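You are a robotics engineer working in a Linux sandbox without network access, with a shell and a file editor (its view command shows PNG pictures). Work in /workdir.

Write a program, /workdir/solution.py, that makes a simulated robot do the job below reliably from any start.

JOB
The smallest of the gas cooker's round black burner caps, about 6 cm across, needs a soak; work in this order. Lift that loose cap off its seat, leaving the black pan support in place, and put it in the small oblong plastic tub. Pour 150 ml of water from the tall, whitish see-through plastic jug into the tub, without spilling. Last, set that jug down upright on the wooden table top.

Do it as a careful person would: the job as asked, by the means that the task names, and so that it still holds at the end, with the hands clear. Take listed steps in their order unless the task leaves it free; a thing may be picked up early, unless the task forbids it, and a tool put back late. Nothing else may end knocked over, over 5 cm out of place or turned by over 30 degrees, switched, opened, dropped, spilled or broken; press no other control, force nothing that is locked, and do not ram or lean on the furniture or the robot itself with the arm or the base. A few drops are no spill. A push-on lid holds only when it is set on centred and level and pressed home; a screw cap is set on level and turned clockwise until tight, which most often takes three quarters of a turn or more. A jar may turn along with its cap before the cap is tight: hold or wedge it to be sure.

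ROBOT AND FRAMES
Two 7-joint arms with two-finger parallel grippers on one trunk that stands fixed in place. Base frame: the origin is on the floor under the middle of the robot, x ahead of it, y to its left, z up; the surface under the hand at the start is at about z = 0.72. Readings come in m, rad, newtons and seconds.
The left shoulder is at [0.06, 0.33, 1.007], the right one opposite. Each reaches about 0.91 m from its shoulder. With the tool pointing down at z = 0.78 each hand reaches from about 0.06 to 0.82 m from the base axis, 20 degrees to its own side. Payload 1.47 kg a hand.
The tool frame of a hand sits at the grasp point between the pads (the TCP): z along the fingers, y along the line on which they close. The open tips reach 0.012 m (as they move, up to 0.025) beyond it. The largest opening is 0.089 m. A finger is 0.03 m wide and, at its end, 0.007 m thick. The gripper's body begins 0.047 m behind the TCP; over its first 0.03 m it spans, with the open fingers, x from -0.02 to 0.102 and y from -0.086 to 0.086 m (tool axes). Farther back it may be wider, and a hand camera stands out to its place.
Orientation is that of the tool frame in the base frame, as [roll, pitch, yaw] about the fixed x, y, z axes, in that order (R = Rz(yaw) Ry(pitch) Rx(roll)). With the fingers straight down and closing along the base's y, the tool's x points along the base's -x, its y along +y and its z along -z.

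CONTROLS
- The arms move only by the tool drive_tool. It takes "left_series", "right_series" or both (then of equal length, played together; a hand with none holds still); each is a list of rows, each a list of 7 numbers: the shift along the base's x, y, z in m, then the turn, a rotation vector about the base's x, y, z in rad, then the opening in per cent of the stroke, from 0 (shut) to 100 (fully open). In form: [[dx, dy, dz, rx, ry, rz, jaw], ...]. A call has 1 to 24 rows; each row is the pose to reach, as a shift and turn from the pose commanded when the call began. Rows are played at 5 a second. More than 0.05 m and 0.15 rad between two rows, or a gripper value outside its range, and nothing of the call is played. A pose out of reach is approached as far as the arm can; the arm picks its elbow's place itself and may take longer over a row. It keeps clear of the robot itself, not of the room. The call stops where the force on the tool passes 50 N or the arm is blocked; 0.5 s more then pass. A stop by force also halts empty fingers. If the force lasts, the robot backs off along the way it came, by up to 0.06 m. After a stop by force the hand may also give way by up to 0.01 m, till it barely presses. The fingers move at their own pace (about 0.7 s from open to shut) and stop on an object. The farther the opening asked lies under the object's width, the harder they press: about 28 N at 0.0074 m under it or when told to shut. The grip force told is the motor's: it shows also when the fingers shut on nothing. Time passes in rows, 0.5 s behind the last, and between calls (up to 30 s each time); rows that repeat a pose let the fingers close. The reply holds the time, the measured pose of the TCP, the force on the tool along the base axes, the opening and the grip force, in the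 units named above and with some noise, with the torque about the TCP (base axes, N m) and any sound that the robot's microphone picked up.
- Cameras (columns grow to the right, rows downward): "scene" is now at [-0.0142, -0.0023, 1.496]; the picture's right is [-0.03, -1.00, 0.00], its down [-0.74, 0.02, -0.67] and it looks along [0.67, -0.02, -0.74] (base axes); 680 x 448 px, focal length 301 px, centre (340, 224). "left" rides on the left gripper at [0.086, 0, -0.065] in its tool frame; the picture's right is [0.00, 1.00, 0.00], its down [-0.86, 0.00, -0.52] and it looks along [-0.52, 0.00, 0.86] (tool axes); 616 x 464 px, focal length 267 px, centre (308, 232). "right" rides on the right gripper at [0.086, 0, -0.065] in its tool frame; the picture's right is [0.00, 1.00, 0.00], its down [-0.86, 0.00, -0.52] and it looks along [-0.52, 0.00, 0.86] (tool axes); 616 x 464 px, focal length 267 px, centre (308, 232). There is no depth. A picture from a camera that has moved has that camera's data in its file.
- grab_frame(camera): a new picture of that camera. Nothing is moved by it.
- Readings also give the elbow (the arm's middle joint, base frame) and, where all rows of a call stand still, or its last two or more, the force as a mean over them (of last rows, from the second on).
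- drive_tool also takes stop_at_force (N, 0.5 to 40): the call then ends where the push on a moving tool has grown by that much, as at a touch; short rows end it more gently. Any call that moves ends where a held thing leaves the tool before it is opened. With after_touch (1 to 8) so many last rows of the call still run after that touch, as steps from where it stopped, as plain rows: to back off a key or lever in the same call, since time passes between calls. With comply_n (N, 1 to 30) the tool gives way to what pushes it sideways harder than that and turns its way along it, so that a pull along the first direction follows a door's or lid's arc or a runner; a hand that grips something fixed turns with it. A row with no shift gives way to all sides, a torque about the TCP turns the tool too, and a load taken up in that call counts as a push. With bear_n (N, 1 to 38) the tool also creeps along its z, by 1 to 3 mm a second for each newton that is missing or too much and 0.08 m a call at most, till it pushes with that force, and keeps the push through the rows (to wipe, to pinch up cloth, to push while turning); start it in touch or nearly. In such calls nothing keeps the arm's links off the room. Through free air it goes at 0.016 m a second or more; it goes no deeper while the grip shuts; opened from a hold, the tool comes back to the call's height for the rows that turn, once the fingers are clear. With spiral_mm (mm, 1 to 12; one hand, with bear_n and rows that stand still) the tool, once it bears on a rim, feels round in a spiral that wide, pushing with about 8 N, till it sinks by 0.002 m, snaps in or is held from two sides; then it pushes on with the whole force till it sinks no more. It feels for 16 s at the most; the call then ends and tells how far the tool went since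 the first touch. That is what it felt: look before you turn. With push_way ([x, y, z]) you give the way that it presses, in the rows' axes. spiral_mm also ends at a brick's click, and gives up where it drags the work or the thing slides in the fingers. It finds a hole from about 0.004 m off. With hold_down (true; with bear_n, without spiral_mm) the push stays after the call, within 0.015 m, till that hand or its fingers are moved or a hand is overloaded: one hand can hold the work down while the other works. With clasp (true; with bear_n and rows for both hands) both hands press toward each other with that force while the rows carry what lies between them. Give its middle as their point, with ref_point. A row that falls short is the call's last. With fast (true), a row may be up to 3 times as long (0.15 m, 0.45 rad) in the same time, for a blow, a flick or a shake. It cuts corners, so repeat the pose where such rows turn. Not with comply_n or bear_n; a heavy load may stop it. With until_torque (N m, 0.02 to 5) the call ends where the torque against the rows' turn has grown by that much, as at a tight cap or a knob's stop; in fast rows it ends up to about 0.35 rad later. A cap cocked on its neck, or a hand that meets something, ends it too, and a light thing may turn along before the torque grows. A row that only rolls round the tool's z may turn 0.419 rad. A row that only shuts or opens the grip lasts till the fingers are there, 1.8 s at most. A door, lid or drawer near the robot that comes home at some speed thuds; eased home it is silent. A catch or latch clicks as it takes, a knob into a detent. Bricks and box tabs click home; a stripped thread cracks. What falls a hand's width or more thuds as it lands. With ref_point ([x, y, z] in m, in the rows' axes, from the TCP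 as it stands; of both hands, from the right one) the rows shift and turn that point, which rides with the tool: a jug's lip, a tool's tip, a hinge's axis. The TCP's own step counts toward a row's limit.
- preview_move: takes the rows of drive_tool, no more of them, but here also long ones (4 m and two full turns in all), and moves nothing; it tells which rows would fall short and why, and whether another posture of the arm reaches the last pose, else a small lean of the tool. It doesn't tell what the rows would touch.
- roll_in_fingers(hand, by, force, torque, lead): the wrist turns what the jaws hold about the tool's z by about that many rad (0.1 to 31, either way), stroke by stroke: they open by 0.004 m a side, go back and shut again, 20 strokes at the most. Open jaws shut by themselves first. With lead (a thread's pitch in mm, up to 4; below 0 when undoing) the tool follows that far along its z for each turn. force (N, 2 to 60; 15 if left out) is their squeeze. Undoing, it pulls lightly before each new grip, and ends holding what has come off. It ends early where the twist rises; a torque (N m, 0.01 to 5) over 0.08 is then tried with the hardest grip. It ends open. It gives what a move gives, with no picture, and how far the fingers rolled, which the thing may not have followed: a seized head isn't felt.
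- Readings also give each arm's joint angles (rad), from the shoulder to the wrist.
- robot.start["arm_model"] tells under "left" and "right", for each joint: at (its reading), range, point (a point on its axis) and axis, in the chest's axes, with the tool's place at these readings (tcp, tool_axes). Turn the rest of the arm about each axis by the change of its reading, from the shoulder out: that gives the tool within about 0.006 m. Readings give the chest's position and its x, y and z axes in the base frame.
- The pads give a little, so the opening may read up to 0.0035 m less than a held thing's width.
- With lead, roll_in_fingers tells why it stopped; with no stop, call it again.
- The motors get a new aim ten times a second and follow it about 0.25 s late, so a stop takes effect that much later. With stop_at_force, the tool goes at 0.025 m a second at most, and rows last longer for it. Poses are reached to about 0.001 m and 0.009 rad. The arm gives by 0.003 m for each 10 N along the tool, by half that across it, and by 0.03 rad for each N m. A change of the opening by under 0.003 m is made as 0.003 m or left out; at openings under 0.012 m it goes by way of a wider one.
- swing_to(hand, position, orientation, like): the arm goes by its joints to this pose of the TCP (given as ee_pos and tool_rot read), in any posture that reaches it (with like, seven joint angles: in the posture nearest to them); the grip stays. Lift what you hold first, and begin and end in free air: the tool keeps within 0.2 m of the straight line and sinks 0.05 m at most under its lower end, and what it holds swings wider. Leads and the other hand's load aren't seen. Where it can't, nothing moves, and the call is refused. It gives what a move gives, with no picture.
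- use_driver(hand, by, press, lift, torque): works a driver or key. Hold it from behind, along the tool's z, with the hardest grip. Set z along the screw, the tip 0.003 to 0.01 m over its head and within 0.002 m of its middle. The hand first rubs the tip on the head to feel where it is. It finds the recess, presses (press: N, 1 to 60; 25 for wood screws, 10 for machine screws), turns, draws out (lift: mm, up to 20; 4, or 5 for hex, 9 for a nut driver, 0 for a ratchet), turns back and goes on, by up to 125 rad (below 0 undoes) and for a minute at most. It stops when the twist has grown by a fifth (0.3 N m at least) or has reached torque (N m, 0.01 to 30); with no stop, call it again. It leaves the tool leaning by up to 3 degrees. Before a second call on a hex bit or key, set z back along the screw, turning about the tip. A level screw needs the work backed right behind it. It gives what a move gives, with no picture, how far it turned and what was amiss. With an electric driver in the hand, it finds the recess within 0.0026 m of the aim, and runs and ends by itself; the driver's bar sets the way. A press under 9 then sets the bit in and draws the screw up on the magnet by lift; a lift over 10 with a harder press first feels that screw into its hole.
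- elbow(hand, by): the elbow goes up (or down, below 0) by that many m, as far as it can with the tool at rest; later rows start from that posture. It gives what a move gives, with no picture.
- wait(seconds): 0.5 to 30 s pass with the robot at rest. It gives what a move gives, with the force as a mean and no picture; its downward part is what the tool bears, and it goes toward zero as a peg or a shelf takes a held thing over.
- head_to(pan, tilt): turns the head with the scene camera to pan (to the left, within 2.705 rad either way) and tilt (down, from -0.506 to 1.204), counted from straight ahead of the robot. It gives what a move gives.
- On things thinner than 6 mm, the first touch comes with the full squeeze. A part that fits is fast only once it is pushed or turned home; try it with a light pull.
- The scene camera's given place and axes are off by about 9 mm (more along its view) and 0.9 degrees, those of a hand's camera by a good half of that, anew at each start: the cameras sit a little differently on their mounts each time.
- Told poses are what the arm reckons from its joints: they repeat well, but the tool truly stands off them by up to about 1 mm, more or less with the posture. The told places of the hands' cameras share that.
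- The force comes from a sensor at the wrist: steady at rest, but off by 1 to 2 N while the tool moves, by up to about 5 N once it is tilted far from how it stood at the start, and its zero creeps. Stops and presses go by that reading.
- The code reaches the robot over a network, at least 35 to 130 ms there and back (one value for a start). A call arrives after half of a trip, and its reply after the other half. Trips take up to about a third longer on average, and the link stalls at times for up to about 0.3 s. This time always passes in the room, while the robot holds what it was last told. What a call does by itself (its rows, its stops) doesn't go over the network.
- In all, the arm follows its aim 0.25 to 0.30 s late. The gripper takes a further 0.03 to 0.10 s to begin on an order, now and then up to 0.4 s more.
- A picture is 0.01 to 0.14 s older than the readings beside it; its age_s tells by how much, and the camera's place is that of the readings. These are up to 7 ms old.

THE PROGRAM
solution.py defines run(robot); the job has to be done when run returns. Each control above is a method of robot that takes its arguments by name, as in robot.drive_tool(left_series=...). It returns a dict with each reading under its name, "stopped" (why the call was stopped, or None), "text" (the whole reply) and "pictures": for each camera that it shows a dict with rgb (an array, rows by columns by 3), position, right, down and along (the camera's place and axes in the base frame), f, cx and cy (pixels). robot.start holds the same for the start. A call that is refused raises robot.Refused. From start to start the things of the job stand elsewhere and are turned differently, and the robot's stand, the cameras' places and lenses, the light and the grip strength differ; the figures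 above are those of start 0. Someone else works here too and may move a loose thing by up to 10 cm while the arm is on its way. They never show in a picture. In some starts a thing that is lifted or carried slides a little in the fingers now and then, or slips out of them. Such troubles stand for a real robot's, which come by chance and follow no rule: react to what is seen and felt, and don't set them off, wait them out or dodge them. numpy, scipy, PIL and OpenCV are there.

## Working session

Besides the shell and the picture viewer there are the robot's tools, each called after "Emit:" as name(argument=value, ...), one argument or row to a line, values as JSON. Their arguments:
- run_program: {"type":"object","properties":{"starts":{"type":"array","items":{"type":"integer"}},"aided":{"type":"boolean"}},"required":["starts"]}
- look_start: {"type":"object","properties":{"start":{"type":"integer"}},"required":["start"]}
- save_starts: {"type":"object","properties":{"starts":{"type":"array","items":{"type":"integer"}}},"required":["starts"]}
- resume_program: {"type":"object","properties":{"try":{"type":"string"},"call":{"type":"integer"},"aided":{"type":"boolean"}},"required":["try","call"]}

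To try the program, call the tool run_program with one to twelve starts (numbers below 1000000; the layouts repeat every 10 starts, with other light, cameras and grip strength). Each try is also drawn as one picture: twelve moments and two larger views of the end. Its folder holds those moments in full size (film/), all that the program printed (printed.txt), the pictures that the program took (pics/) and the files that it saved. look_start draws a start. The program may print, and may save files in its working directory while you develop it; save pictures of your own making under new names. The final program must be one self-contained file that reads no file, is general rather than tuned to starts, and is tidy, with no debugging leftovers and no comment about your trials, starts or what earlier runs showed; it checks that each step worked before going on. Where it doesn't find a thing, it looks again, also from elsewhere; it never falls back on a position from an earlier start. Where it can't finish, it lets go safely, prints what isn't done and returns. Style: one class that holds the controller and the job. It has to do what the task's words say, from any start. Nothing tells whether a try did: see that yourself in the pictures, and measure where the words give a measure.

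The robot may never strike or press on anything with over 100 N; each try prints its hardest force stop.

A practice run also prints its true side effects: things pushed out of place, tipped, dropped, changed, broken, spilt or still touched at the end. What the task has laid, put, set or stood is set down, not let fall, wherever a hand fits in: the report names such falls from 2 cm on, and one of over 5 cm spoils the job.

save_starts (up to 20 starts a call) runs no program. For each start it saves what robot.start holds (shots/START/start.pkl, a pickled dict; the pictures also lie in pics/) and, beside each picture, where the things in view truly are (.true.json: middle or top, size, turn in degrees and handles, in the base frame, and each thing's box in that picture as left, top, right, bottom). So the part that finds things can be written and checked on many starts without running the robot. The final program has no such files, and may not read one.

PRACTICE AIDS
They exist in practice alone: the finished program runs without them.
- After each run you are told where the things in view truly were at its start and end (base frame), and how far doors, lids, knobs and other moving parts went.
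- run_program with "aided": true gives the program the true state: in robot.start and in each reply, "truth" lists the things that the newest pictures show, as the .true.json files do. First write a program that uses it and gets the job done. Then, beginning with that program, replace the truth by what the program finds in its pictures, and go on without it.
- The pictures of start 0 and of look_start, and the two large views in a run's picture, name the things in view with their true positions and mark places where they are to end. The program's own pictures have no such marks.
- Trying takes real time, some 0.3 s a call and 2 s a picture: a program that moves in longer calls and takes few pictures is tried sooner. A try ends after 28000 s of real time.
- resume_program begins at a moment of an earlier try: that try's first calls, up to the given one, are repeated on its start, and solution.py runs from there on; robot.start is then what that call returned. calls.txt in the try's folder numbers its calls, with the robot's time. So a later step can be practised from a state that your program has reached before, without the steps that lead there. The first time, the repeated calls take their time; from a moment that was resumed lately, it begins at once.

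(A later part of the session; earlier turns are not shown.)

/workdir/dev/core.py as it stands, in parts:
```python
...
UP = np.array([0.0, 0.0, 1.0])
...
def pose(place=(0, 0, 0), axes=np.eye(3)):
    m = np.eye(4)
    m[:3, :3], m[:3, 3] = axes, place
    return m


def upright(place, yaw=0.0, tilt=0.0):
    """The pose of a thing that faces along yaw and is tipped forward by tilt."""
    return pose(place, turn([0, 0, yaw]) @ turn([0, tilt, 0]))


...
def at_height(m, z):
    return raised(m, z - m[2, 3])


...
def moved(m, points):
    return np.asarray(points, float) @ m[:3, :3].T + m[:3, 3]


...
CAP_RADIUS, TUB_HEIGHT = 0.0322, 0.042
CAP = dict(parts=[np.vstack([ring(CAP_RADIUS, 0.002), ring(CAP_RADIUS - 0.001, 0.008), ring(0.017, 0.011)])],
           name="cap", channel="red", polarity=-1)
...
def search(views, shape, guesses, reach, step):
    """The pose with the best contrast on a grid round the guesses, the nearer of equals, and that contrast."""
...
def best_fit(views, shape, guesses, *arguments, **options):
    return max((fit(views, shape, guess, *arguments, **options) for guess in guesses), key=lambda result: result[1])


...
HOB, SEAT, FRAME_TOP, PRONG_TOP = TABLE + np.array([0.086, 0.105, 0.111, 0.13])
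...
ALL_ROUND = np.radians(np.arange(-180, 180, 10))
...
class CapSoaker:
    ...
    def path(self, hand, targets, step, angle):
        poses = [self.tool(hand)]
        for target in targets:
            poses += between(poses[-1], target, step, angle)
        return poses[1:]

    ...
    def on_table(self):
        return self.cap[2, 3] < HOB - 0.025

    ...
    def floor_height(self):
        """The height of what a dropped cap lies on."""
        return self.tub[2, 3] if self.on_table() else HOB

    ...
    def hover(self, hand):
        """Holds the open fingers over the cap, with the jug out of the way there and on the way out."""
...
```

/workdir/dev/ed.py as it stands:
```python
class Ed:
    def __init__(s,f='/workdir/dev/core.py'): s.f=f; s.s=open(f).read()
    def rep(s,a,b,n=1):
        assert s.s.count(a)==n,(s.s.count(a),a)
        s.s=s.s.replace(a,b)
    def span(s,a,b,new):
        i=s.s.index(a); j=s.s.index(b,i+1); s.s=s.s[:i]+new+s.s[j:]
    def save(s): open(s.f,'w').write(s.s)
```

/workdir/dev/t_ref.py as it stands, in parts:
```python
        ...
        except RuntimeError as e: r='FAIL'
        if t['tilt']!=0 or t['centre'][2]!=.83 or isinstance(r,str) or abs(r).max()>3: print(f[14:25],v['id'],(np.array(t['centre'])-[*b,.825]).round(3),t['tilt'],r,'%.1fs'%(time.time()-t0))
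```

```bash
cd /workdir && python3 - <<'E'
import sys; sys.path.insert(0,'/workdir/dev')
from ed import Ed
e=Ed()
e.span('''        floor = at_height(self.cap, self.floor_height())
        flat''','    def hover(','''        floor = at_height(self.cap, self.floor_height())
        flat = [floor] if self.on_table() else [at_height(floor, z) for z in (HOB, SEAT, PRONG_TOP - 0.01)]
        aslant = [floor @ upright(CAP_RADIUS * np.sin(tilt) * UP, yaw, tilt)
                  for tilt in (0.4, 1.0, np.pi / 2) for yaw in ALL_ROUND[::3]]
        best, merit = None, 0.4
        for guesses, slant, handicap in ((flat, 0.01, 0), (flat, 0.1, 0.05), (aslant, 0.2, 0.12)):
            found = sorted((search([view], CAP, [m], [reach, reach, 0], 0.005) for m in guesses), key=lambda r: -r[1])
            spread = np.array([0.01] * 3 + [slant, slant, 1e-4])
            cap, share = best_fit([view], CAP, [m for m, _ in found[:6]], spread, reach=10)
            if share - handicap > merit:
                best, merit = cap, share - handicap
        if best is None:
            raise RuntimeError("the hand camera does not show the cap")
        self.cap, self._m = pose(moved(best, 0.0055 * UP) - 0.0055 * UP), (merit, np.degrees(np.arccos(best[2, 2])))

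''')
e.save()
E
sed -i "s/r,'%.1fs'%(time.time()-t0))/r,np.round(getattr(s,'_m',0),2),'%.1fs'%(time.time()-t0))/" dev/t_ref.py; python3 dev/t_ref.py 012 011
```

```text
011_start10 23_right [0.    0.    0.005] 0 [ 1.2 -1.4  3.3] [0.76 4.58] 0.1s
011_start18 23_right [0.    0.    0.005] 0 [ 0.6 -1.1  3.5] [0.8 3.9] 0.1s
011_start18 44_right [-0.04  -0.052 -0.014] 180 [-0.5 -0.7  0.7] [1.   0.12] 0.3s
011_start18 46_right [-0.04  -0.052 -0.014] 180 [ 0.  -0.5  0.6] [1.   0.29] 0.1s
011_start18 54_right [-0.046 -0.05  -0.014] 180 [-0.4 -0.5  1.1] [0.99 0.25] 0.1s
011_start18 68_right [-0.046 -0.05  -0.014] 180 [0.2 0.4 0. ] [1.  0.2] 0.2s
011_start18 70_right [-0.046 -0.05  -0.014] 180 [-0.9 -1.   1.1] [0.96 0.18] 0.1s
012_start20 46_right [-0.006  0.002  0.009] 6 [ 0.9 -1.2  2. ] [0.81 0.19] 0.3s
012_start20 72_right [-0.006  0.002  0.009] 6 [ 1.  -1.9  2.1] [0.88 0.17] 0.3s
012_start20 75_right [-0.006  0.002  0.009] 6 [0.8 0.1 1.3] [0.92 5.1 ] 0.1s
012_start20 97_right [-0.055  0.042 -0.014] 180 [0.9 0.2 2.4] [0.88 5.27] 0.3s
012_start20 99_right [-0.055  0.042 -0.014] 180 [0.1 0.1 0.1] [0.94 3.14] 0.1s
012_start20 107_right [-0.051  0.053 -0.014] 180 [ 0.7 -0.7  0.1] [0.95 3.22] 0.1s
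012_start20 127_right [-0.336  0.041 -0.1  ] 0 [0.1 1.3 3. ] [1.   0.03] 0.2s
012_start20 129_right [-0.336  0.041 -0.1  ] 0 [0.2 2.1 2.6] [1.   0.02] 0.1s
012_start20 139_right [-0.336  0.041 -0.1  ] 0 [0.2 1.  3.3] [1.   0.03] 0.2s
012_start20 141_right [-0.336  0.041 -0.1  ] 0 [0.3 2.4 2.7] [1.   0.01] 0.1s
012_start20 151_right [-0.336  0.041 -0.1  ] 0 [0.1 1.1 3. ] [1.   0.03] 0.2s
012_start20 153_right [-0.336  0.041 -0.1  ] 0 [0.4 2.6 2.8] [1.   0.02] 0.1s
012_start21 47_right [-0.264  0.03  -0.1  ] 180 [-1.4  0.5 -0.6] [0.95 2.5 ] 0.3s
012_start21 49_right [-0.264  0.03  -0.1  ] 180 [-0.8  0.4 -0.5] [0.95 2.38] 0.1s
012_start22 62_right [-0.08   0.019  0.017] 19 [-17.3  15.6 -28.4] [0.56 6.77] 0.3s
012_start22 64_right [-0.08   0.019  0.017] 19 [-14.2   5.5 -28.1] [0.54 4.48] 0.1s
012_start22 71_right [-0.061  0.024 -0.014] 0 [-0.2  0.7  0.4] [0.93 0.61] 0.1s
012_start22 73_right [-0.061  0.024 -0.014] 0 [0.9 0.9 2.5] [0.82 3.77] 0.1s
012_start22 81_right [-0.069  0.048 -0.014] 0 [-0.1  1.3  2.5] [0.79 3.69] 0.1s
012_start22 89_right [-0.053  0.054 -0.014] 0 [-2.   0.5 -0.9] [0.88 0.32] 0.1s
012_start22 113_right [0.003 0.005 0.009] 6 [ 0.  -0.   0.7] [0.87 6.92] 0.3s
012_start22 116_right [0.003 0.005 0.009] 6 [-0.  -0.2  0.5] [0.76 6.43] 0.1s
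012_start22 149_left [-0.414 -0.111 -0.1  ] 180 [-0.3 -0.1 -2.4] [1.   0.42] 0.2s
012_start22 152_left [-0.414 -0.111 -0.1  ] 180 [ 0.2 -0.2 -0.6] [0.88 2.61] 0.1s
012_start22 171_left [-0.414 -0.111 -0.1  ] 180 [-0.1  0.  -2.4] [1.   0.42] 0.2s
012_start22 174_left [-0.414 -0.111 -0.1  ] 180 [ 0.5 -0.4 -0.4] [0.91 2.71] 0.1s
012_start25 23_right [0.    0.    0.005] 0 [ 0.7 -0.9  3.7] [0.78 4.22] 0.1s
012_start25 46_right [ 0.001 -0.004  0.008] 5 [0.  0.6 1.5] [0.9  5.85] 0.3s
012_start25 48_right [ 0.001 -0.004  0.008] 5 [ 0.6 -0.3  2.3] [0.87 6.96] 0.1s
012_start25 93_right [-0.049  0.032  0.013] 90 [-5.   9.9 -8.7] [ 0.66 35.09] 0.3s
012_start25 109_right [-0.049  0.032  0.013] 90 [-1.5  2.8 -2.4] [ 0.75 88.89] 0.3s
012_start25 125_right [-0.049  0.032  0.013] 90 [-1.7  2.9 -2.2] [ 0.76 88.8 ] 0.3s
012_start28 70_right [ 0.019 -0.054 -0.006] 22 [ 0.7 -0.4  1.6] [ 0.81 24.56] 0.3s
012_start28 72_right [ 0.019 -0.054 -0.006] 22 [ 0.7 -0.2  1.5] [ 0.83 22.3 ] 0.1s
012_start28 91_right [ 0.023 -0.058 -0.014] 0 [1.  1.1 1.1] [0.7  0.03] 0.2s
012_start28 93_right [ 0.023 -0.058 -0.014] 0 [-0.8  0.  -0.9] [0.86 0.14] 0.1s
012_start28 111_right [ 0.046 -0.061 -0.014] 0 [0.1 0.8 2.2] [0.68 0.09] 0.3s
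012_start28 113_right [ 0.046 -0.061 -0.014] 0 [-1.   0.2 -0.8] [0.86 0.24] 0.1s
```

```bash
cd /workdir && python3 - <<'E'
import sys; sys.path.insert(0,'/workdir/dev')
from ed import Ed
e=Ed()
e.span('''        floor = at_height(self.cap, self.floor_height())
        flat''','''        best, merit = None, 0.4''','''        heights = [self.floor_height()] if self.on_table() else [HOB, SEAT, SEAT + 0.012]
        flat = [at_height(self.cap, z) for z in heights]
        aslant = [m @ upright(CAP_RADIUS * np.sin(tilt) * UP, yaw, tilt) for m in flat[:2]
                  for tilt in (0.4, 1.0, np.pi / 2) for yaw in ALL_ROUND[::3]]
''')
e.rep('((flat, 0.01, 0), (flat, 0.1, 0.05), (aslant, 0.2, 0.12))','((flat, 0.01, 0), (flat, 0.15, 0.04), (aslant, 0.2, 0.08))')
e.rep('found[:6]','found[:8]')
e.save()
E
python3 dev/t_ref.py 012 011 | grep -v " 180 \| 0 \[.*\[1\. "
```

```text
011_start10 23_right [0.    0.    0.005] 0 [ 1.2 -1.4  3.3] [0.77 4.62] 0.2s
011_start18 23_right [0.    0.    0.005] 0 [ 0.6 -1.1  3.5] [0.81 3.96] 0.2s
012_start20 46_right [-0.006  0.002  0.009] 6 [ 0.8 -0.5  1.4] [0.82 4.1 ] 0.4s
012_start20 72_right [-0.006  0.002  0.009] 6 [ 1.  -1.9  2.1] [0.88 0.17] 0.4s
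012_start20 75_right [-0.006  0.002  0.009] 6 [0.8 0.1 1.2] [0.93 5.16] 0.2s
012_start22 62_right [-0.08   0.019  0.017] 19 [0.6 1.4 1.4] [ 0.87 19.56] 0.4s
012_start22 64_right [-0.08   0.019  0.017] 19 [-0.1  1.2  0.8] [ 0.84 19.54] 0.2s
012_start22 71_right [-0.061  0.024 -0.014] 0 [-0.2  0.7  0.4] [0.93 0.61] 0.2s
012_start22 73_right [-0.061  0.024 -0.014] 0 [0.9 0.9 2.5] [0.83 3.83] 0.2s
012_start22 81_right [-0.069  0.048 -0.014] 0 [-0.   1.3  2.5] [0.8  3.78] 0.2s
012_start22 89_right [-0.053  0.054 -0.014] 0 [-2.   0.5 -0.9] [0.88 0.32] 0.2s
012_start22 113_right [0.003 0.005 0.009] 6 [ 0.1 -0.   0.8] [0.88 7.1 ] 0.4s
012_start22 116_right [0.003 0.005 0.009] 6 [-0.  -0.2  0.5] [0.8  6.43] 0.2s
012_start25 23_right [0.    0.    0.005] 0 [ 0.8 -0.9  3.7] [0.79 4.26] 0.2s
012_start25 46_right [ 0.001 -0.004  0.008] 5 [0.  0.6 1.6] [0.91 5.95] 0.4s
012_start25 48_right [ 0.001 -0.004  0.008] 5 [ 0.5 -0.1  2.1] [0.88 6.86] 0.2s
012_start25 93_right [-0.049  0.032  0.013] 90 [-10.   10.6 -32. ] [0.41 0.04] 0.4s
012_start25 109_right [-0.049  0.032  0.013] 90 [  18.5 -125.3   12.5] [ 0.71 58.41] 0.5s
012_start25 125_right [-0.049  0.032  0.013] 90 [ -5.6  10.7 -10.6] [ 0.67 34.79] 0.4s
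012_start28 70_right [ 0.019 -0.054 -0.006] 22 [ 0.7 -0.4  1.4] [ 0.87 24.43] 0.4s
012_start28 72_right [ 0.019 -0.054 -0.006] 22 [ 0.8 -0.2  1.5] [ 0.84 22.56] 0.2s
012_start28 91_right [ 0.023 -0.058 -0.014] 0 [1.  1.1 1.1] [0.7  0.03] 0.4s
012_start28 93_right [ 0.023 -0.058 -0.014] 0 [-0.8  0.  -0.9] [0.86 0.14] 0.2s
012_start28 111_right [ 0.046 -0.061 -0.014] 0 [0.1 0.8 2.2] [0.68 0.09] 0.5s
012_start28 113_right [ 0.046 -0.061 -0.014] 0 [-1.   0.2 -0.8] [0.86 0.24] 0.2s
```

```bash
cd /workdir && wc -l dev/core.py && sed -n 1,420p dev/core.py
```

```text
1201 dev/core.py
"""Puts the cooker's smallest burner cap in the tub, pours 150 ml on it and stands the jug on the table.

Things are located by fitting their known shapes to the edges in the pictures. The water is measured
by its line inside the jug, before and after each pour; the wrist's force sensor is the cross-check.
Lengths are in m, angles in rad, volumes in ml, and poses are 4 x 4 matrices in the base frame.
"""
from contextlib import suppress

import cv2
import numpy as np
from scipy.spatial.transform import Rotation

UP = np.array([0.0, 0.0, 1.0])


# ---------------------------------------------------------------------------------------- geometry

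def wrap(angle, period=2 * np.pi):
    return (angle + period / 2) % period - period / 2


def turn(vector):
    return Rotation.from_rotvec(np.array(vector, float)).as_matrix()


def turn_of(axes):
    return Rotation.from_matrix(axes).as_rotvec()


def pose(place=(0, 0, 0), axes=np.eye(3)):
    m = np.eye(4)
    m[:3, :3], m[:3, 3] = axes, place
    return m


def upright(place, yaw=0.0, tilt=0.0):
    """The pose of a thing that faces along yaw and is tipped forward by tilt."""
    return pose(place, turn([0, 0, yaw]) @ turn([0, tilt, 0]))


def yaw_of(m):
    return float(np.arctan2(-m[0, 1], m[1, 1]))


def tilt_of(m):
    return float(np.arctan2(-m[2, 0], m[2, 2]))


def raised(m, by):
    return pose(by * UP) @ m


def at_height(m, z):
    return raised(m, z - m[2, 3])


def apart(a, b):
    """The level distance between two poses."""
    return float(np.linalg.norm(a[:2, 3] - b[:2, 3]))


def moved(m, points):
    return np.asarray(points, float) @ m[:3, :3].T + m[:3, 3]


def between(a, b, step, angle):
    """Poses that lead from a to b in steps no longer than those given."""
    shift, spin = b[:3, 3] - a[:3, 3], turn_of(b[:3, :3] @ a[:3, :3].T)
    n = int(max(np.linalg.norm(shift) / step, np.linalg.norm(spin) / angle)) + 1
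    return [pose(a[:3, 3] + shift * k / n, turn(spin * k / n) @ a[:3, :3]) for k in range(1, n + 1)]


def ring(radius, z, n=48):
    a = np.linspace(0, 2 * np.pi, n, endpoint=False)
    return np.c_[radius * np.cos(a), radius * np.sin(a), np.full(n, z)]


def rod(a, b, radius):
    ball = np.vstack([ring(radius, 0, 12), ring(0.7 * radius, 0.7 * radius, 6), ring(0.7 * radius, -0.7 * radius, 6)])
    return np.vstack([ball + a, ball + b])


def box(xs, ys, zs):
    return np.stack(np.meshgrid(xs, ys, zs, indexing="ij"), -1).reshape(-1, 3).astype(float)


def grid(reach, step):
    return box(*(np.arange(-round(r / step), round(r / step) + 1) * step for r in reach))


def oblong(half_x, half_y, corner, z):
    arc = ring(corner, z, 24)
    return arc + np.sign(arc + [1e-9, 1e-9, 0]) * [half_x - corner, half_y - corner, 0]


# ------------------------------------------------------------------------------------------ shapes
# A shape is a list of convex parts, the colour channel in which it stands out, and whether it is
# lighter (1) or darker (-1) than its surroundings. Its origin is the middle of its underside.

JUG_TAPER = 0.0436


def jug_radius(z):
    return 0.05255 + JUG_TAPER * z


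def jug_parts():
    """Body, spout (along x) and the handle, which is open at its lower end."""
    body = np.vstack([ring(0.0495, 0.002, 72)] + [ring(jug_radius(z), z, 72) for z in (0.006, 0.212)])
    spout = np.vstack([box([0.081], [-0.002, 0.002], [0.212]), box([0.046], [-0.041, 0.041], [0.212]),
                       [[0.0605, 0, 0.186]]])
    outer = [(-0.1049, 0.0528), (-0.1087, 0.168), (-0.1067, 0.1785), (-0.101, 0.187), (-0.0925, 0.1925),
             (-0.0824, 0.1948), (-0.058, 0.1948)]
    inner = [(-0.0945, 0.0528), (-0.0982, 0.168), (-0.097, 0.174), (-0.0935, 0.1795), (-0.0885, 0.183),
             (-0.0824, 0.1845), (-0.058, 0.1845)]
    cuts = [np.vstack([box([x], [-0.00875, 0.00875], [z]) for x, z in pair]) for pair in zip(outer, inner)]
    return [body, spout] + [np.vstack(pair) for pair in zip(cuts, cuts[1:])]


def finger_advance(opening):
    """How much farther the fingers reach than when they are wide open."""
    return float(np.sqrt(0.055 ** 2 - (opening / 2 - 0.009) ** 2) - 0.042)


def finger_boxes(opening, sizes):
    """Boxes on both fingers in the tool frame, each given by half width, span from the pad, span in z."""
    return [box([-x, x], side * (opening / 2 + np.array(ys)), np.array(zs) + finger_advance(opening))
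            for side in (-1, 1) for x, ys, zs in sizes]


FINGER = [(0.01355, (0, 0.0009), (-0.026, 0.0115)), (0.016, (0.0009, 0.00715), (-0.028, 0.0108)),
          (0.00765, (0.0009, 0.0143), (-0.028, 0.0018))]
FINGER_WITH_LINKS = [(0.0175, (-0.001, 0.0105), (-0.05, 0.0135)), (0.017, (0, 0.019), (-0.06, -0.025)),
                     (0.013, (0.005, 0.058), (-0.07, -0.046))]
HAND_OUTLINE = np.vstack([oblong(0.04, 0.086, 0.02, 0), box([0.07, 0.105], [-0.025, 0.025], [0])])

CAP_RADIUS, TUB_HEIGHT = 0.0322, 0.042
CAP = dict(parts=[np.vstack([ring(CAP_RADIUS, 0.002), ring(CAP_RADIUS - 0.001, 0.008), ring(0.017, 0.011)])],
           name="cap", channel="red", polarity=-1)
TUB = dict(parts=[np.vstack([oblong(0.0606, 0.088, 0.0236, TUB_HEIGHT), oblong(0.0606, 0.088, 0.0236, 0.040),
                             oblong(0.045, 0.071, 0.0166, 0.001)])], name="tub", channel="blue", polarity=1)
JUG = dict(parts=jug_parts(), name="jug", channel="blue", polarity=1)
JUG_BODY = dict(JUG, parts=JUG["parts"][:1])
JUG_SKIN = np.vstack([ring(jug_radius(z), z, 24) for z in np.linspace(0, 0.212, 22)] + JUG["parts"][1:])
JUG_LIP = np.array([0.081, 0.0, 0.212])
JUG_CREST = (0.0567, 0.190)         # x and z of the ridge that the water crosses into the spout
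HANDLE_GRIP = pose([-0.102, 0.008, 0.153], np.array([[0, -1, 0], [0, 0, -1], [1, 0, 0]]))

# The pan support, measured from the small burner's seat: four prongs, and a frame with a rounded corner.
PRONGS = [((-0.051, -0.012), (-0.095, -0.012)), ((0.051, -0.012), (0.137, -0.012)),
          ((0, 0.04), (0, 0.123)), ((0, -0.063), (0, -0.113))]
FRAME = [(-0.095, 0.123), (-0.095, -0.014), (-0.088, -0.051), (-0.069, -0.082), (-0.036, -0.105), (0, -0.113),
         (0.137, -0.113), (0.137, 0.123)]
BARS = np.array([[(*a, 0.019), (*b, 0.019)] for a, b in PRONGS]
                + [[(*a, 0), (*b, 0)] for a, b in zip(FRAME, FRAME[1:] + FRAME[:1])])
BAR_RADIUS = 0.005
SUPPORT = dict(parts=[rod(a, b, BAR_RADIUS) for a, b in BARS], name="pan support", channel="red", polarity=-1)


def toward_roomy_gap(x, y):
    """The next place on the way round the burner, under the prongs, to where fingers fit beside the cap."""
    bearing = (np.arctan2(y, x) + 0.2) % (2 * np.pi) - 0.2
    bearing += np.clip(2.31 - bearing, -0.7, 0.7)
    return 0.074 * np.array([np.cos(bearing), np.sin(bearing), 0])


def water(tilt, x, z):
    """What the tipped jug holds when the surface passes through its point (x, 0, z)."""
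    layers = np.arange(0.0031, 0.212, 0.0002)
    radius = jug_radius(layers) - 0.002
    edge = np.clip((x + (layers - z) / np.tan(max(tilt, 0.005))) / radius, -1, 1)
    return float((radius ** 2 * (np.arccos(edge) - edge * np.sqrt(1 - edge ** 2))).sum() * 0.0002 * 1e6)


TILTS = np.radians(np.arange(5.0, 90.0, 0.5))
CAPACITIES = np.array([water(tilt, *JUG_CREST) for tilt in TILTS])


def capacity(tilt):
    return float(np.interp(tilt, TILTS, CAPACITIES))


def brim_tilt(volume):
    """The tilt at which this much water is about to run out."""
    return float(np.interp(-volume, -CAPACITIES, TILTS))


# ------------------------------------------------------------------------------------------ vision

def camera_pose(picture):
    axes = np.column_stack([picture[k] for k in ("right", "down", "along")])
    return pose(picture["position"], Rotation.from_matrix(axes).as_matrix())


def project(view, points):
    q = (np.asarray(points, float) - view["pose"][:3, 3]) @ view["pose"][:3, :3]
    return q[..., :2] / np.maximum(q[..., 2:], 1e-3) * view["f"] + view["centre"]


def sample(image, uv):
    """The picture at the pixels uv, an array of rows by columns by 2; zero outside it."""
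    return cv2.remap(image, np.clip(uv, -9, 9999).astype(np.float32), None, cv2.INTER_LINEAR)


def paint(view, image, points, value):
    """Fills what the hull of the points covers in the picture."""
    if ((points - view["pose"][:3, 3]) @ view["pose"][:3, 2]).max() > 0:
        hull = cv2.convexHull(np.clip(project(view, points), -5000, 5000).astype(np.int32))
        cv2.fillConvexPoly(image, hull, value)


def outline(view, shape, at, spacing):
    """Points on the silhouette of a shape, in its own frame, and their outward normals in the picture."""
    hulls = []
    for part in shape["parts"]:
        uv = project(view, moved(at, part))
        order = cv2.convexHull(uv.astype(np.float32), returnPoints=False)[:, 0]
        hulls.append((part[order], uv[order], np.roll(uv[order], -1, 0) - uv[order]))
    points, normals = [], []
    for k, (corners, _, sides) in enumerate(hulls):
        length = np.linalg.norm(sides, axis=1) + 1e-9
        ends = np.cumsum(length)
        along = np.linspace(0, ends[-1], int(min(ends[-1] / spacing, 1200)) + 4, endpoint=False)
        i = np.searchsorted(ends, along, side="right")
        share = ((along - ends[i]) / length[i] + 1)[:, None]
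        p = corners[i] * (1 - share) + corners[(i + 1) % len(corners)] * share
        n = sides[i, ::-1] * [1, -1] / length[i, None]
        beyond = project(view, moved(at, p)) + n
        bare = np.ones(len(p), bool)
        for _, uv, edges in hulls[:k] + hulls[k + 1:]:
            out = edges[:, ::-1] * [1, -1]
            bare &= (beyond @ out.T > (uv * out).sum(1)).any(1)
        points.append(p[bare])
        normals.append(n[bare])
    return np.vstack(points), np.vstack(normals)


def contrast(view, shape, at, shifts, gap):
    """For each shift of a shape: how well its outline parts light from dark, from -1 to 1."""
    pixels = max(1.5, gap * view["f"] / np.linalg.norm(at[:3, 3] - view["pose"][:3, 3]))
    p, n = outline(view, shape, at, 1.5 * pixels)
    uv = project(view, moved(at, p) + shifts[:, None])
    image = view[shape["channel"]]
    step = (sample(image, uv - pixels * n) - sample(image, uv + pixels * n)) * shape["polarity"]
    return (np.clip(step / 40, -1, 1) * sample(view["clear"], uv)).mean(1)


def search(views, shape, guesses, reach, step):
    """The pose with the best contrast on a grid round the guesses, the nearer of equals, and that contrast."""
    for shifts, gap in ((grid(reach, step), 0.7 * step), (grid(np.minimum(reach, step), step / 3), 0.35 * step)):
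        scores = np.array([np.mean([contrast(view, shape, at, shifts, gap) for view in views], 0) for at in guesses])
        i, k = np.unravel_index(np.argmax(scores - 0.2 * np.linalg.norm(shifts, axis=1)), scores.shape)
        guesses = [pose(shifts[k]) @ guesses[i]]
    return guesses[0], float(scores[i, k])


def find_edges(image, uv, normals, reach, polarity):
    """The offset along each normal to the best edge within reach, and that edge's strength."""
    steps = np.arange(-reach - 1.0, reach + 1.01, 0.5)
    line = uv[:, None] + steps[:, None] * normals[:, None]
    tangent = (normals[:, ::-1] * [1, -1])[:, None]
    profile = sum(sample(image, line + k * tangent) for k in (-1.5, 0, 1.5)) / 3
    slope = (profile[:, :-2] - profile[:, 2:]) * polarity
    peak = (slope[:, 1:-1] >= slope[:, :-2]) & (slope[:, 1:-1] >= slope[:, 2:])
    merit = np.sqrt(np.maximum(slope[:, 1:-1], 0)) * peak * np.exp(-0.5 * (steps[2:-2] / reach) ** 2)
    k = merit.argmax(1) + 1
    a, b, c = (slope[np.arange(len(uv)), k + d] for d in (-1, 0, 1))
    fine = np.clip(0.5 * (a - c) / np.minimum(a - 2 * b + c, -1e-6), -0.5, 0.5)
    return steps[k + 1] + 0.5 * fine, np.where(merit.max(1) > 0, b, 0)


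def fit(views, shape, guess, spread, pivot=(0, 0, 0), reach=8.0):
    """Moves a shape until its outline lies on edges. Gives its pose and the share that does.

    spread tells how far the guess may be off, along and about the shape's axes through the pivot.
    """
    def placed(x):
        axes = turn(x[3:] * spread[3:])
        return guess @ pose(x[:3] * spread[:3] + pivot - axes @ pivot, axes)

    x = np.zeros(6)
    for pixels in np.maximum(np.round(np.geomspace(reach, 1.5, 8)), 2):
        at, nudged = placed(x), [placed(x + 0.01 * e) for e in np.eye(6)]
        found, shown = [], 0.0
        for view in views:
            p, n = outline(view, shape, at, 3.0)
            uv = project(view, moved(at, p))
            seen = sample(view["clear"], uv[None])[0] > 0.99
            shown = max(shown, seen.mean() / 0.25, seen.sum() / 100)
            if seen.sum() > 10:
                p, n, uv = p[seen], n[seen], uv[seen]
                rates = [((project(view, moved(m, p)) - uv) * n).sum(1) * 100 for m in nudged]
                found.append(np.c_[(*find_edges(view[shape["channel"]], uv, n, pixels, shape["polarity"]), *rates)])
        if not found:
            return guess, 0.0
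        found = np.vstack(found)
        offset, strength, rate = found[:, 0], found[:, 1], found[:, 2:]
        trust = np.clip((strength - 1.5) / 6, 0, 1) / (0.5 * pixels) ** 2
        step = np.zeros(6)
        for scale in (1.0, 0.6, 0.4, 0.3, 0.3):
            weight = trust / (1 + ((offset - rate @ step) / (scale * pixels)) ** 2) ** 2
            step = np.linalg.solve(rate.T @ (rate * weight[:, None]) + np.eye(6), rate.T @ (weight * offset) - x)
        x += step
    on_edge = (np.abs(offset - rate @ step) < 1.0) & (strength > 3)
    return placed(x), float(on_edge.mean() * min(shown, 1))


def best_fit(views, shape, guesses, *arguments, **options):
    return max((fit(views, shape, guess, *arguments, **options) for guess in guesses), key=lambda result: result[1])


def water_in_view(view, jug, least, most):
    """The water in the jug, within the limits, by the thin dark line where it meets the far wall; or None."""
    levels, inset, up = np.arange(-0.02, 0.16, 0.0002)[:, None], 0.0043, jug[2, :3]
    away = (jug[:3, 3] - view["pose"][:3, 3]) @ jug[:3, :3]
    angles = np.arctan2(away[1], away[0]) + np.linspace(-0.7, 1.4, 81)
    slope = -(up[0] * np.cos(angles) + up[1] * np.sin(angles)) / up[2]
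    z = (levels + (jug_radius(0) - inset) * slope) / (1 - JUG_TAPER * slope)
    radius = jug_radius(z) - inset
    uv = project(view, moved(jug, np.stack([radius * np.cos(angles), radius * np.sin(angles), z], -1)))
    grey = view["rgb"].mean(2)
    strip = sample(grey, uv)
    wall = cv2.erode(np.float32(grey > 0.8 * np.percentile(strip, 80)), np.ones((9, 9), np.uint8), borderValue=0)
    clear = (cv2.erode(sample(wall, uv), np.ones((21, 1), np.uint8)) > 0.99) & (z > 0.005)
    dip = cv2.GaussianBlur(strip, (1, 41), 8) - cv2.GaussianBlur(strip, (1, 11), 2)
    score = (np.clip(dip, -1, 3) * clear).sum(1) / np.maximum(clear.sum(1), 30)
    volumes = np.array([water(np.arccos(up[2]), 0.0, level) for level in levels[:, 0]])
    score[(volumes < least) | (volumes > most)] = 0
    return float(volumes[score.argmax()]) if score.max() > 0.45 else None


# ----------------------------------------------------------------------------------------- the job

TABLE = 0.72                        # nominal heights, from which the searches set out
HOB, SEAT, FRAME_TOP, PRONG_TOP = TABLE + np.array([0.086, 0.105, 0.111, 0.13])
HEAD = (0.1, 0.92)                  # pan and tilt that show the whole worktop
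WORKTOP = np.array([0.5, 0.15, 0.0])
CELL = 0.005
CELLS = box(np.arange(0.1, 0.8, CELL), np.arange(-0.6, 0.9, CELL), [TABLE]).reshape(140, 300, 3)

HANDS = ("left", "right")
SHOULDER = {"left": np.array([0.06, 0.33, 1.007]), "right": np.array([0.06, -0.33, 1.007])}
REACH_DOWN = 0.705                  # from the shoulder, with the tool pointing straight down
ALL_ROUND = np.radians(np.arange(-180, 180, 10))
FINGERS_DOWN = np.diag([1.0, -1.0, -1.0])
CAP_YAW = -np.pi / 4                # the fingers close between the prongs, the hand's flat side to the jug
ASIDE = upright([0.46, 0.50, 0.87], 0.2, 0.15)  # where the jug waits while the right hand works near it
PARK = {"left": ASIDE @ HANDLE_GRIP, "right": pose([0.36, -0.36, 1.03], turn([0, 0, -np.pi / 2]) @ FINGERS_DOWN)}
PARK_POSTURE = {"left": [0.95, -1.1, -1.7, 2.05, 0.35, 1.6, -1.7], "right": [-0.3, -0.6, 0.15, 2.4, 0.1, 1.35, 1.35]}
OPEN, ROUND_CAP, CLOSE_TO_CAP, ROUND_HANDLE, SHUT = 100.0, 92.0, 83.0, 35.0, 0.0
STROKE = 0.0889

WANTED = 150.0
CARRY_TILT, READ_TILT = np.radians([8.0, 35.0])
FLOW_TIME = 2.7                     # s in which the water above the crest falls to 1 / e
EMPTY_JUG = 175.0                   # its weight in ml of water


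class CapSoaker:
    """The controller and the job."""

    def __init__(self, robot):
        self.robot = robot
        self.state = robot.start
        self.troubles = (RuntimeError, robot.Refused)
        self.jaw = {"left": OPEN, "right": OPEN}
        pictures = robot.start["pictures"]
        self.told_mount = {hand: np.linalg.inv(self.tool(hand)) @ camera_pose(pictures[hand]) for hand in HANDS}
        self.mount = dict(self.told_mount, scene=np.eye(4))
        self.brightest = {hand: self.view(hand, pictures[hand])["red"] for hand in HANDS}
        self.tub = self.jug = self.cap = None
        self.burner = None          # the cap's seat, turned like the pan support
        self.room_map = None        # over the table's cells: the distance to what is not bare wood
        self.table_red = None       # over the same cells: how light they were at first
        self.cap_hand = None        # the hand that holds the cap
        self.cap_fell = False       # whether it has just slipped out of that hand
        self.jug_in_hand = None     # the jug's pose in the left tool's frame while it is held
        self.volume = None          # what the jug held at the last reading
        self.expected = None        # what it should hold now, by the flow law
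        self.line_seen = False      # whether the volume rests on the water's line, not on weight alone
        self.tare = None            # what the wrist bears besides the water during a reading
        self.poured = 0.0
        self.crest_error = 0.0      # rad by which the jug pours later than its shape suggests

    def run(self):
        steps = [("looking over the table", self.survey),
                 ("putting the cap in the tub", self.cap_into_tub),
                 ("pouring 150 ml into the tub", self.pour),
                 ("standing the jug on the table", self.finish)]
        for k, (name, step) in enumerate(steps):
            if not self.attempt(name, step):
                for release in (self.put_cap_down, self.stand_jug, self.clear_view):
                    self.attempt("letting go", release, tries=3)
                print("Not done: " + "; ".join(name for name, _ in steps[k:]) + ".")
                return
        print(f"Done: the cap soaks in {self.poured:.0f} ml and the jug stands on the table.")

    def attempt(self, name, step, tries=15):
        """Runs a step until it works. Each step begins by looking at how things stand."""
        for _ in range(tries):
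            try:
                step()
                return True
            except self.troubles as trouble:
                print(f"Trouble in {name}: {trouble}")
        return False

    # ------------------------------------------------------------------------------------ moving

    def call(self, control, **arguments):
        self.state = getattr(self.robot, control)(**arguments)
        return self.state

    def tool(self, hand):
        axes = Rotation.from_euler("xyz", self.state[hand + "_tool_rot"]).as_matrix()
        return pose(self.state[hand + "_ee_pos"], axes)

    def opening(self, hand):
        return float(np.clip(self.state[hand + "_opening"], 0, STROKE))
```

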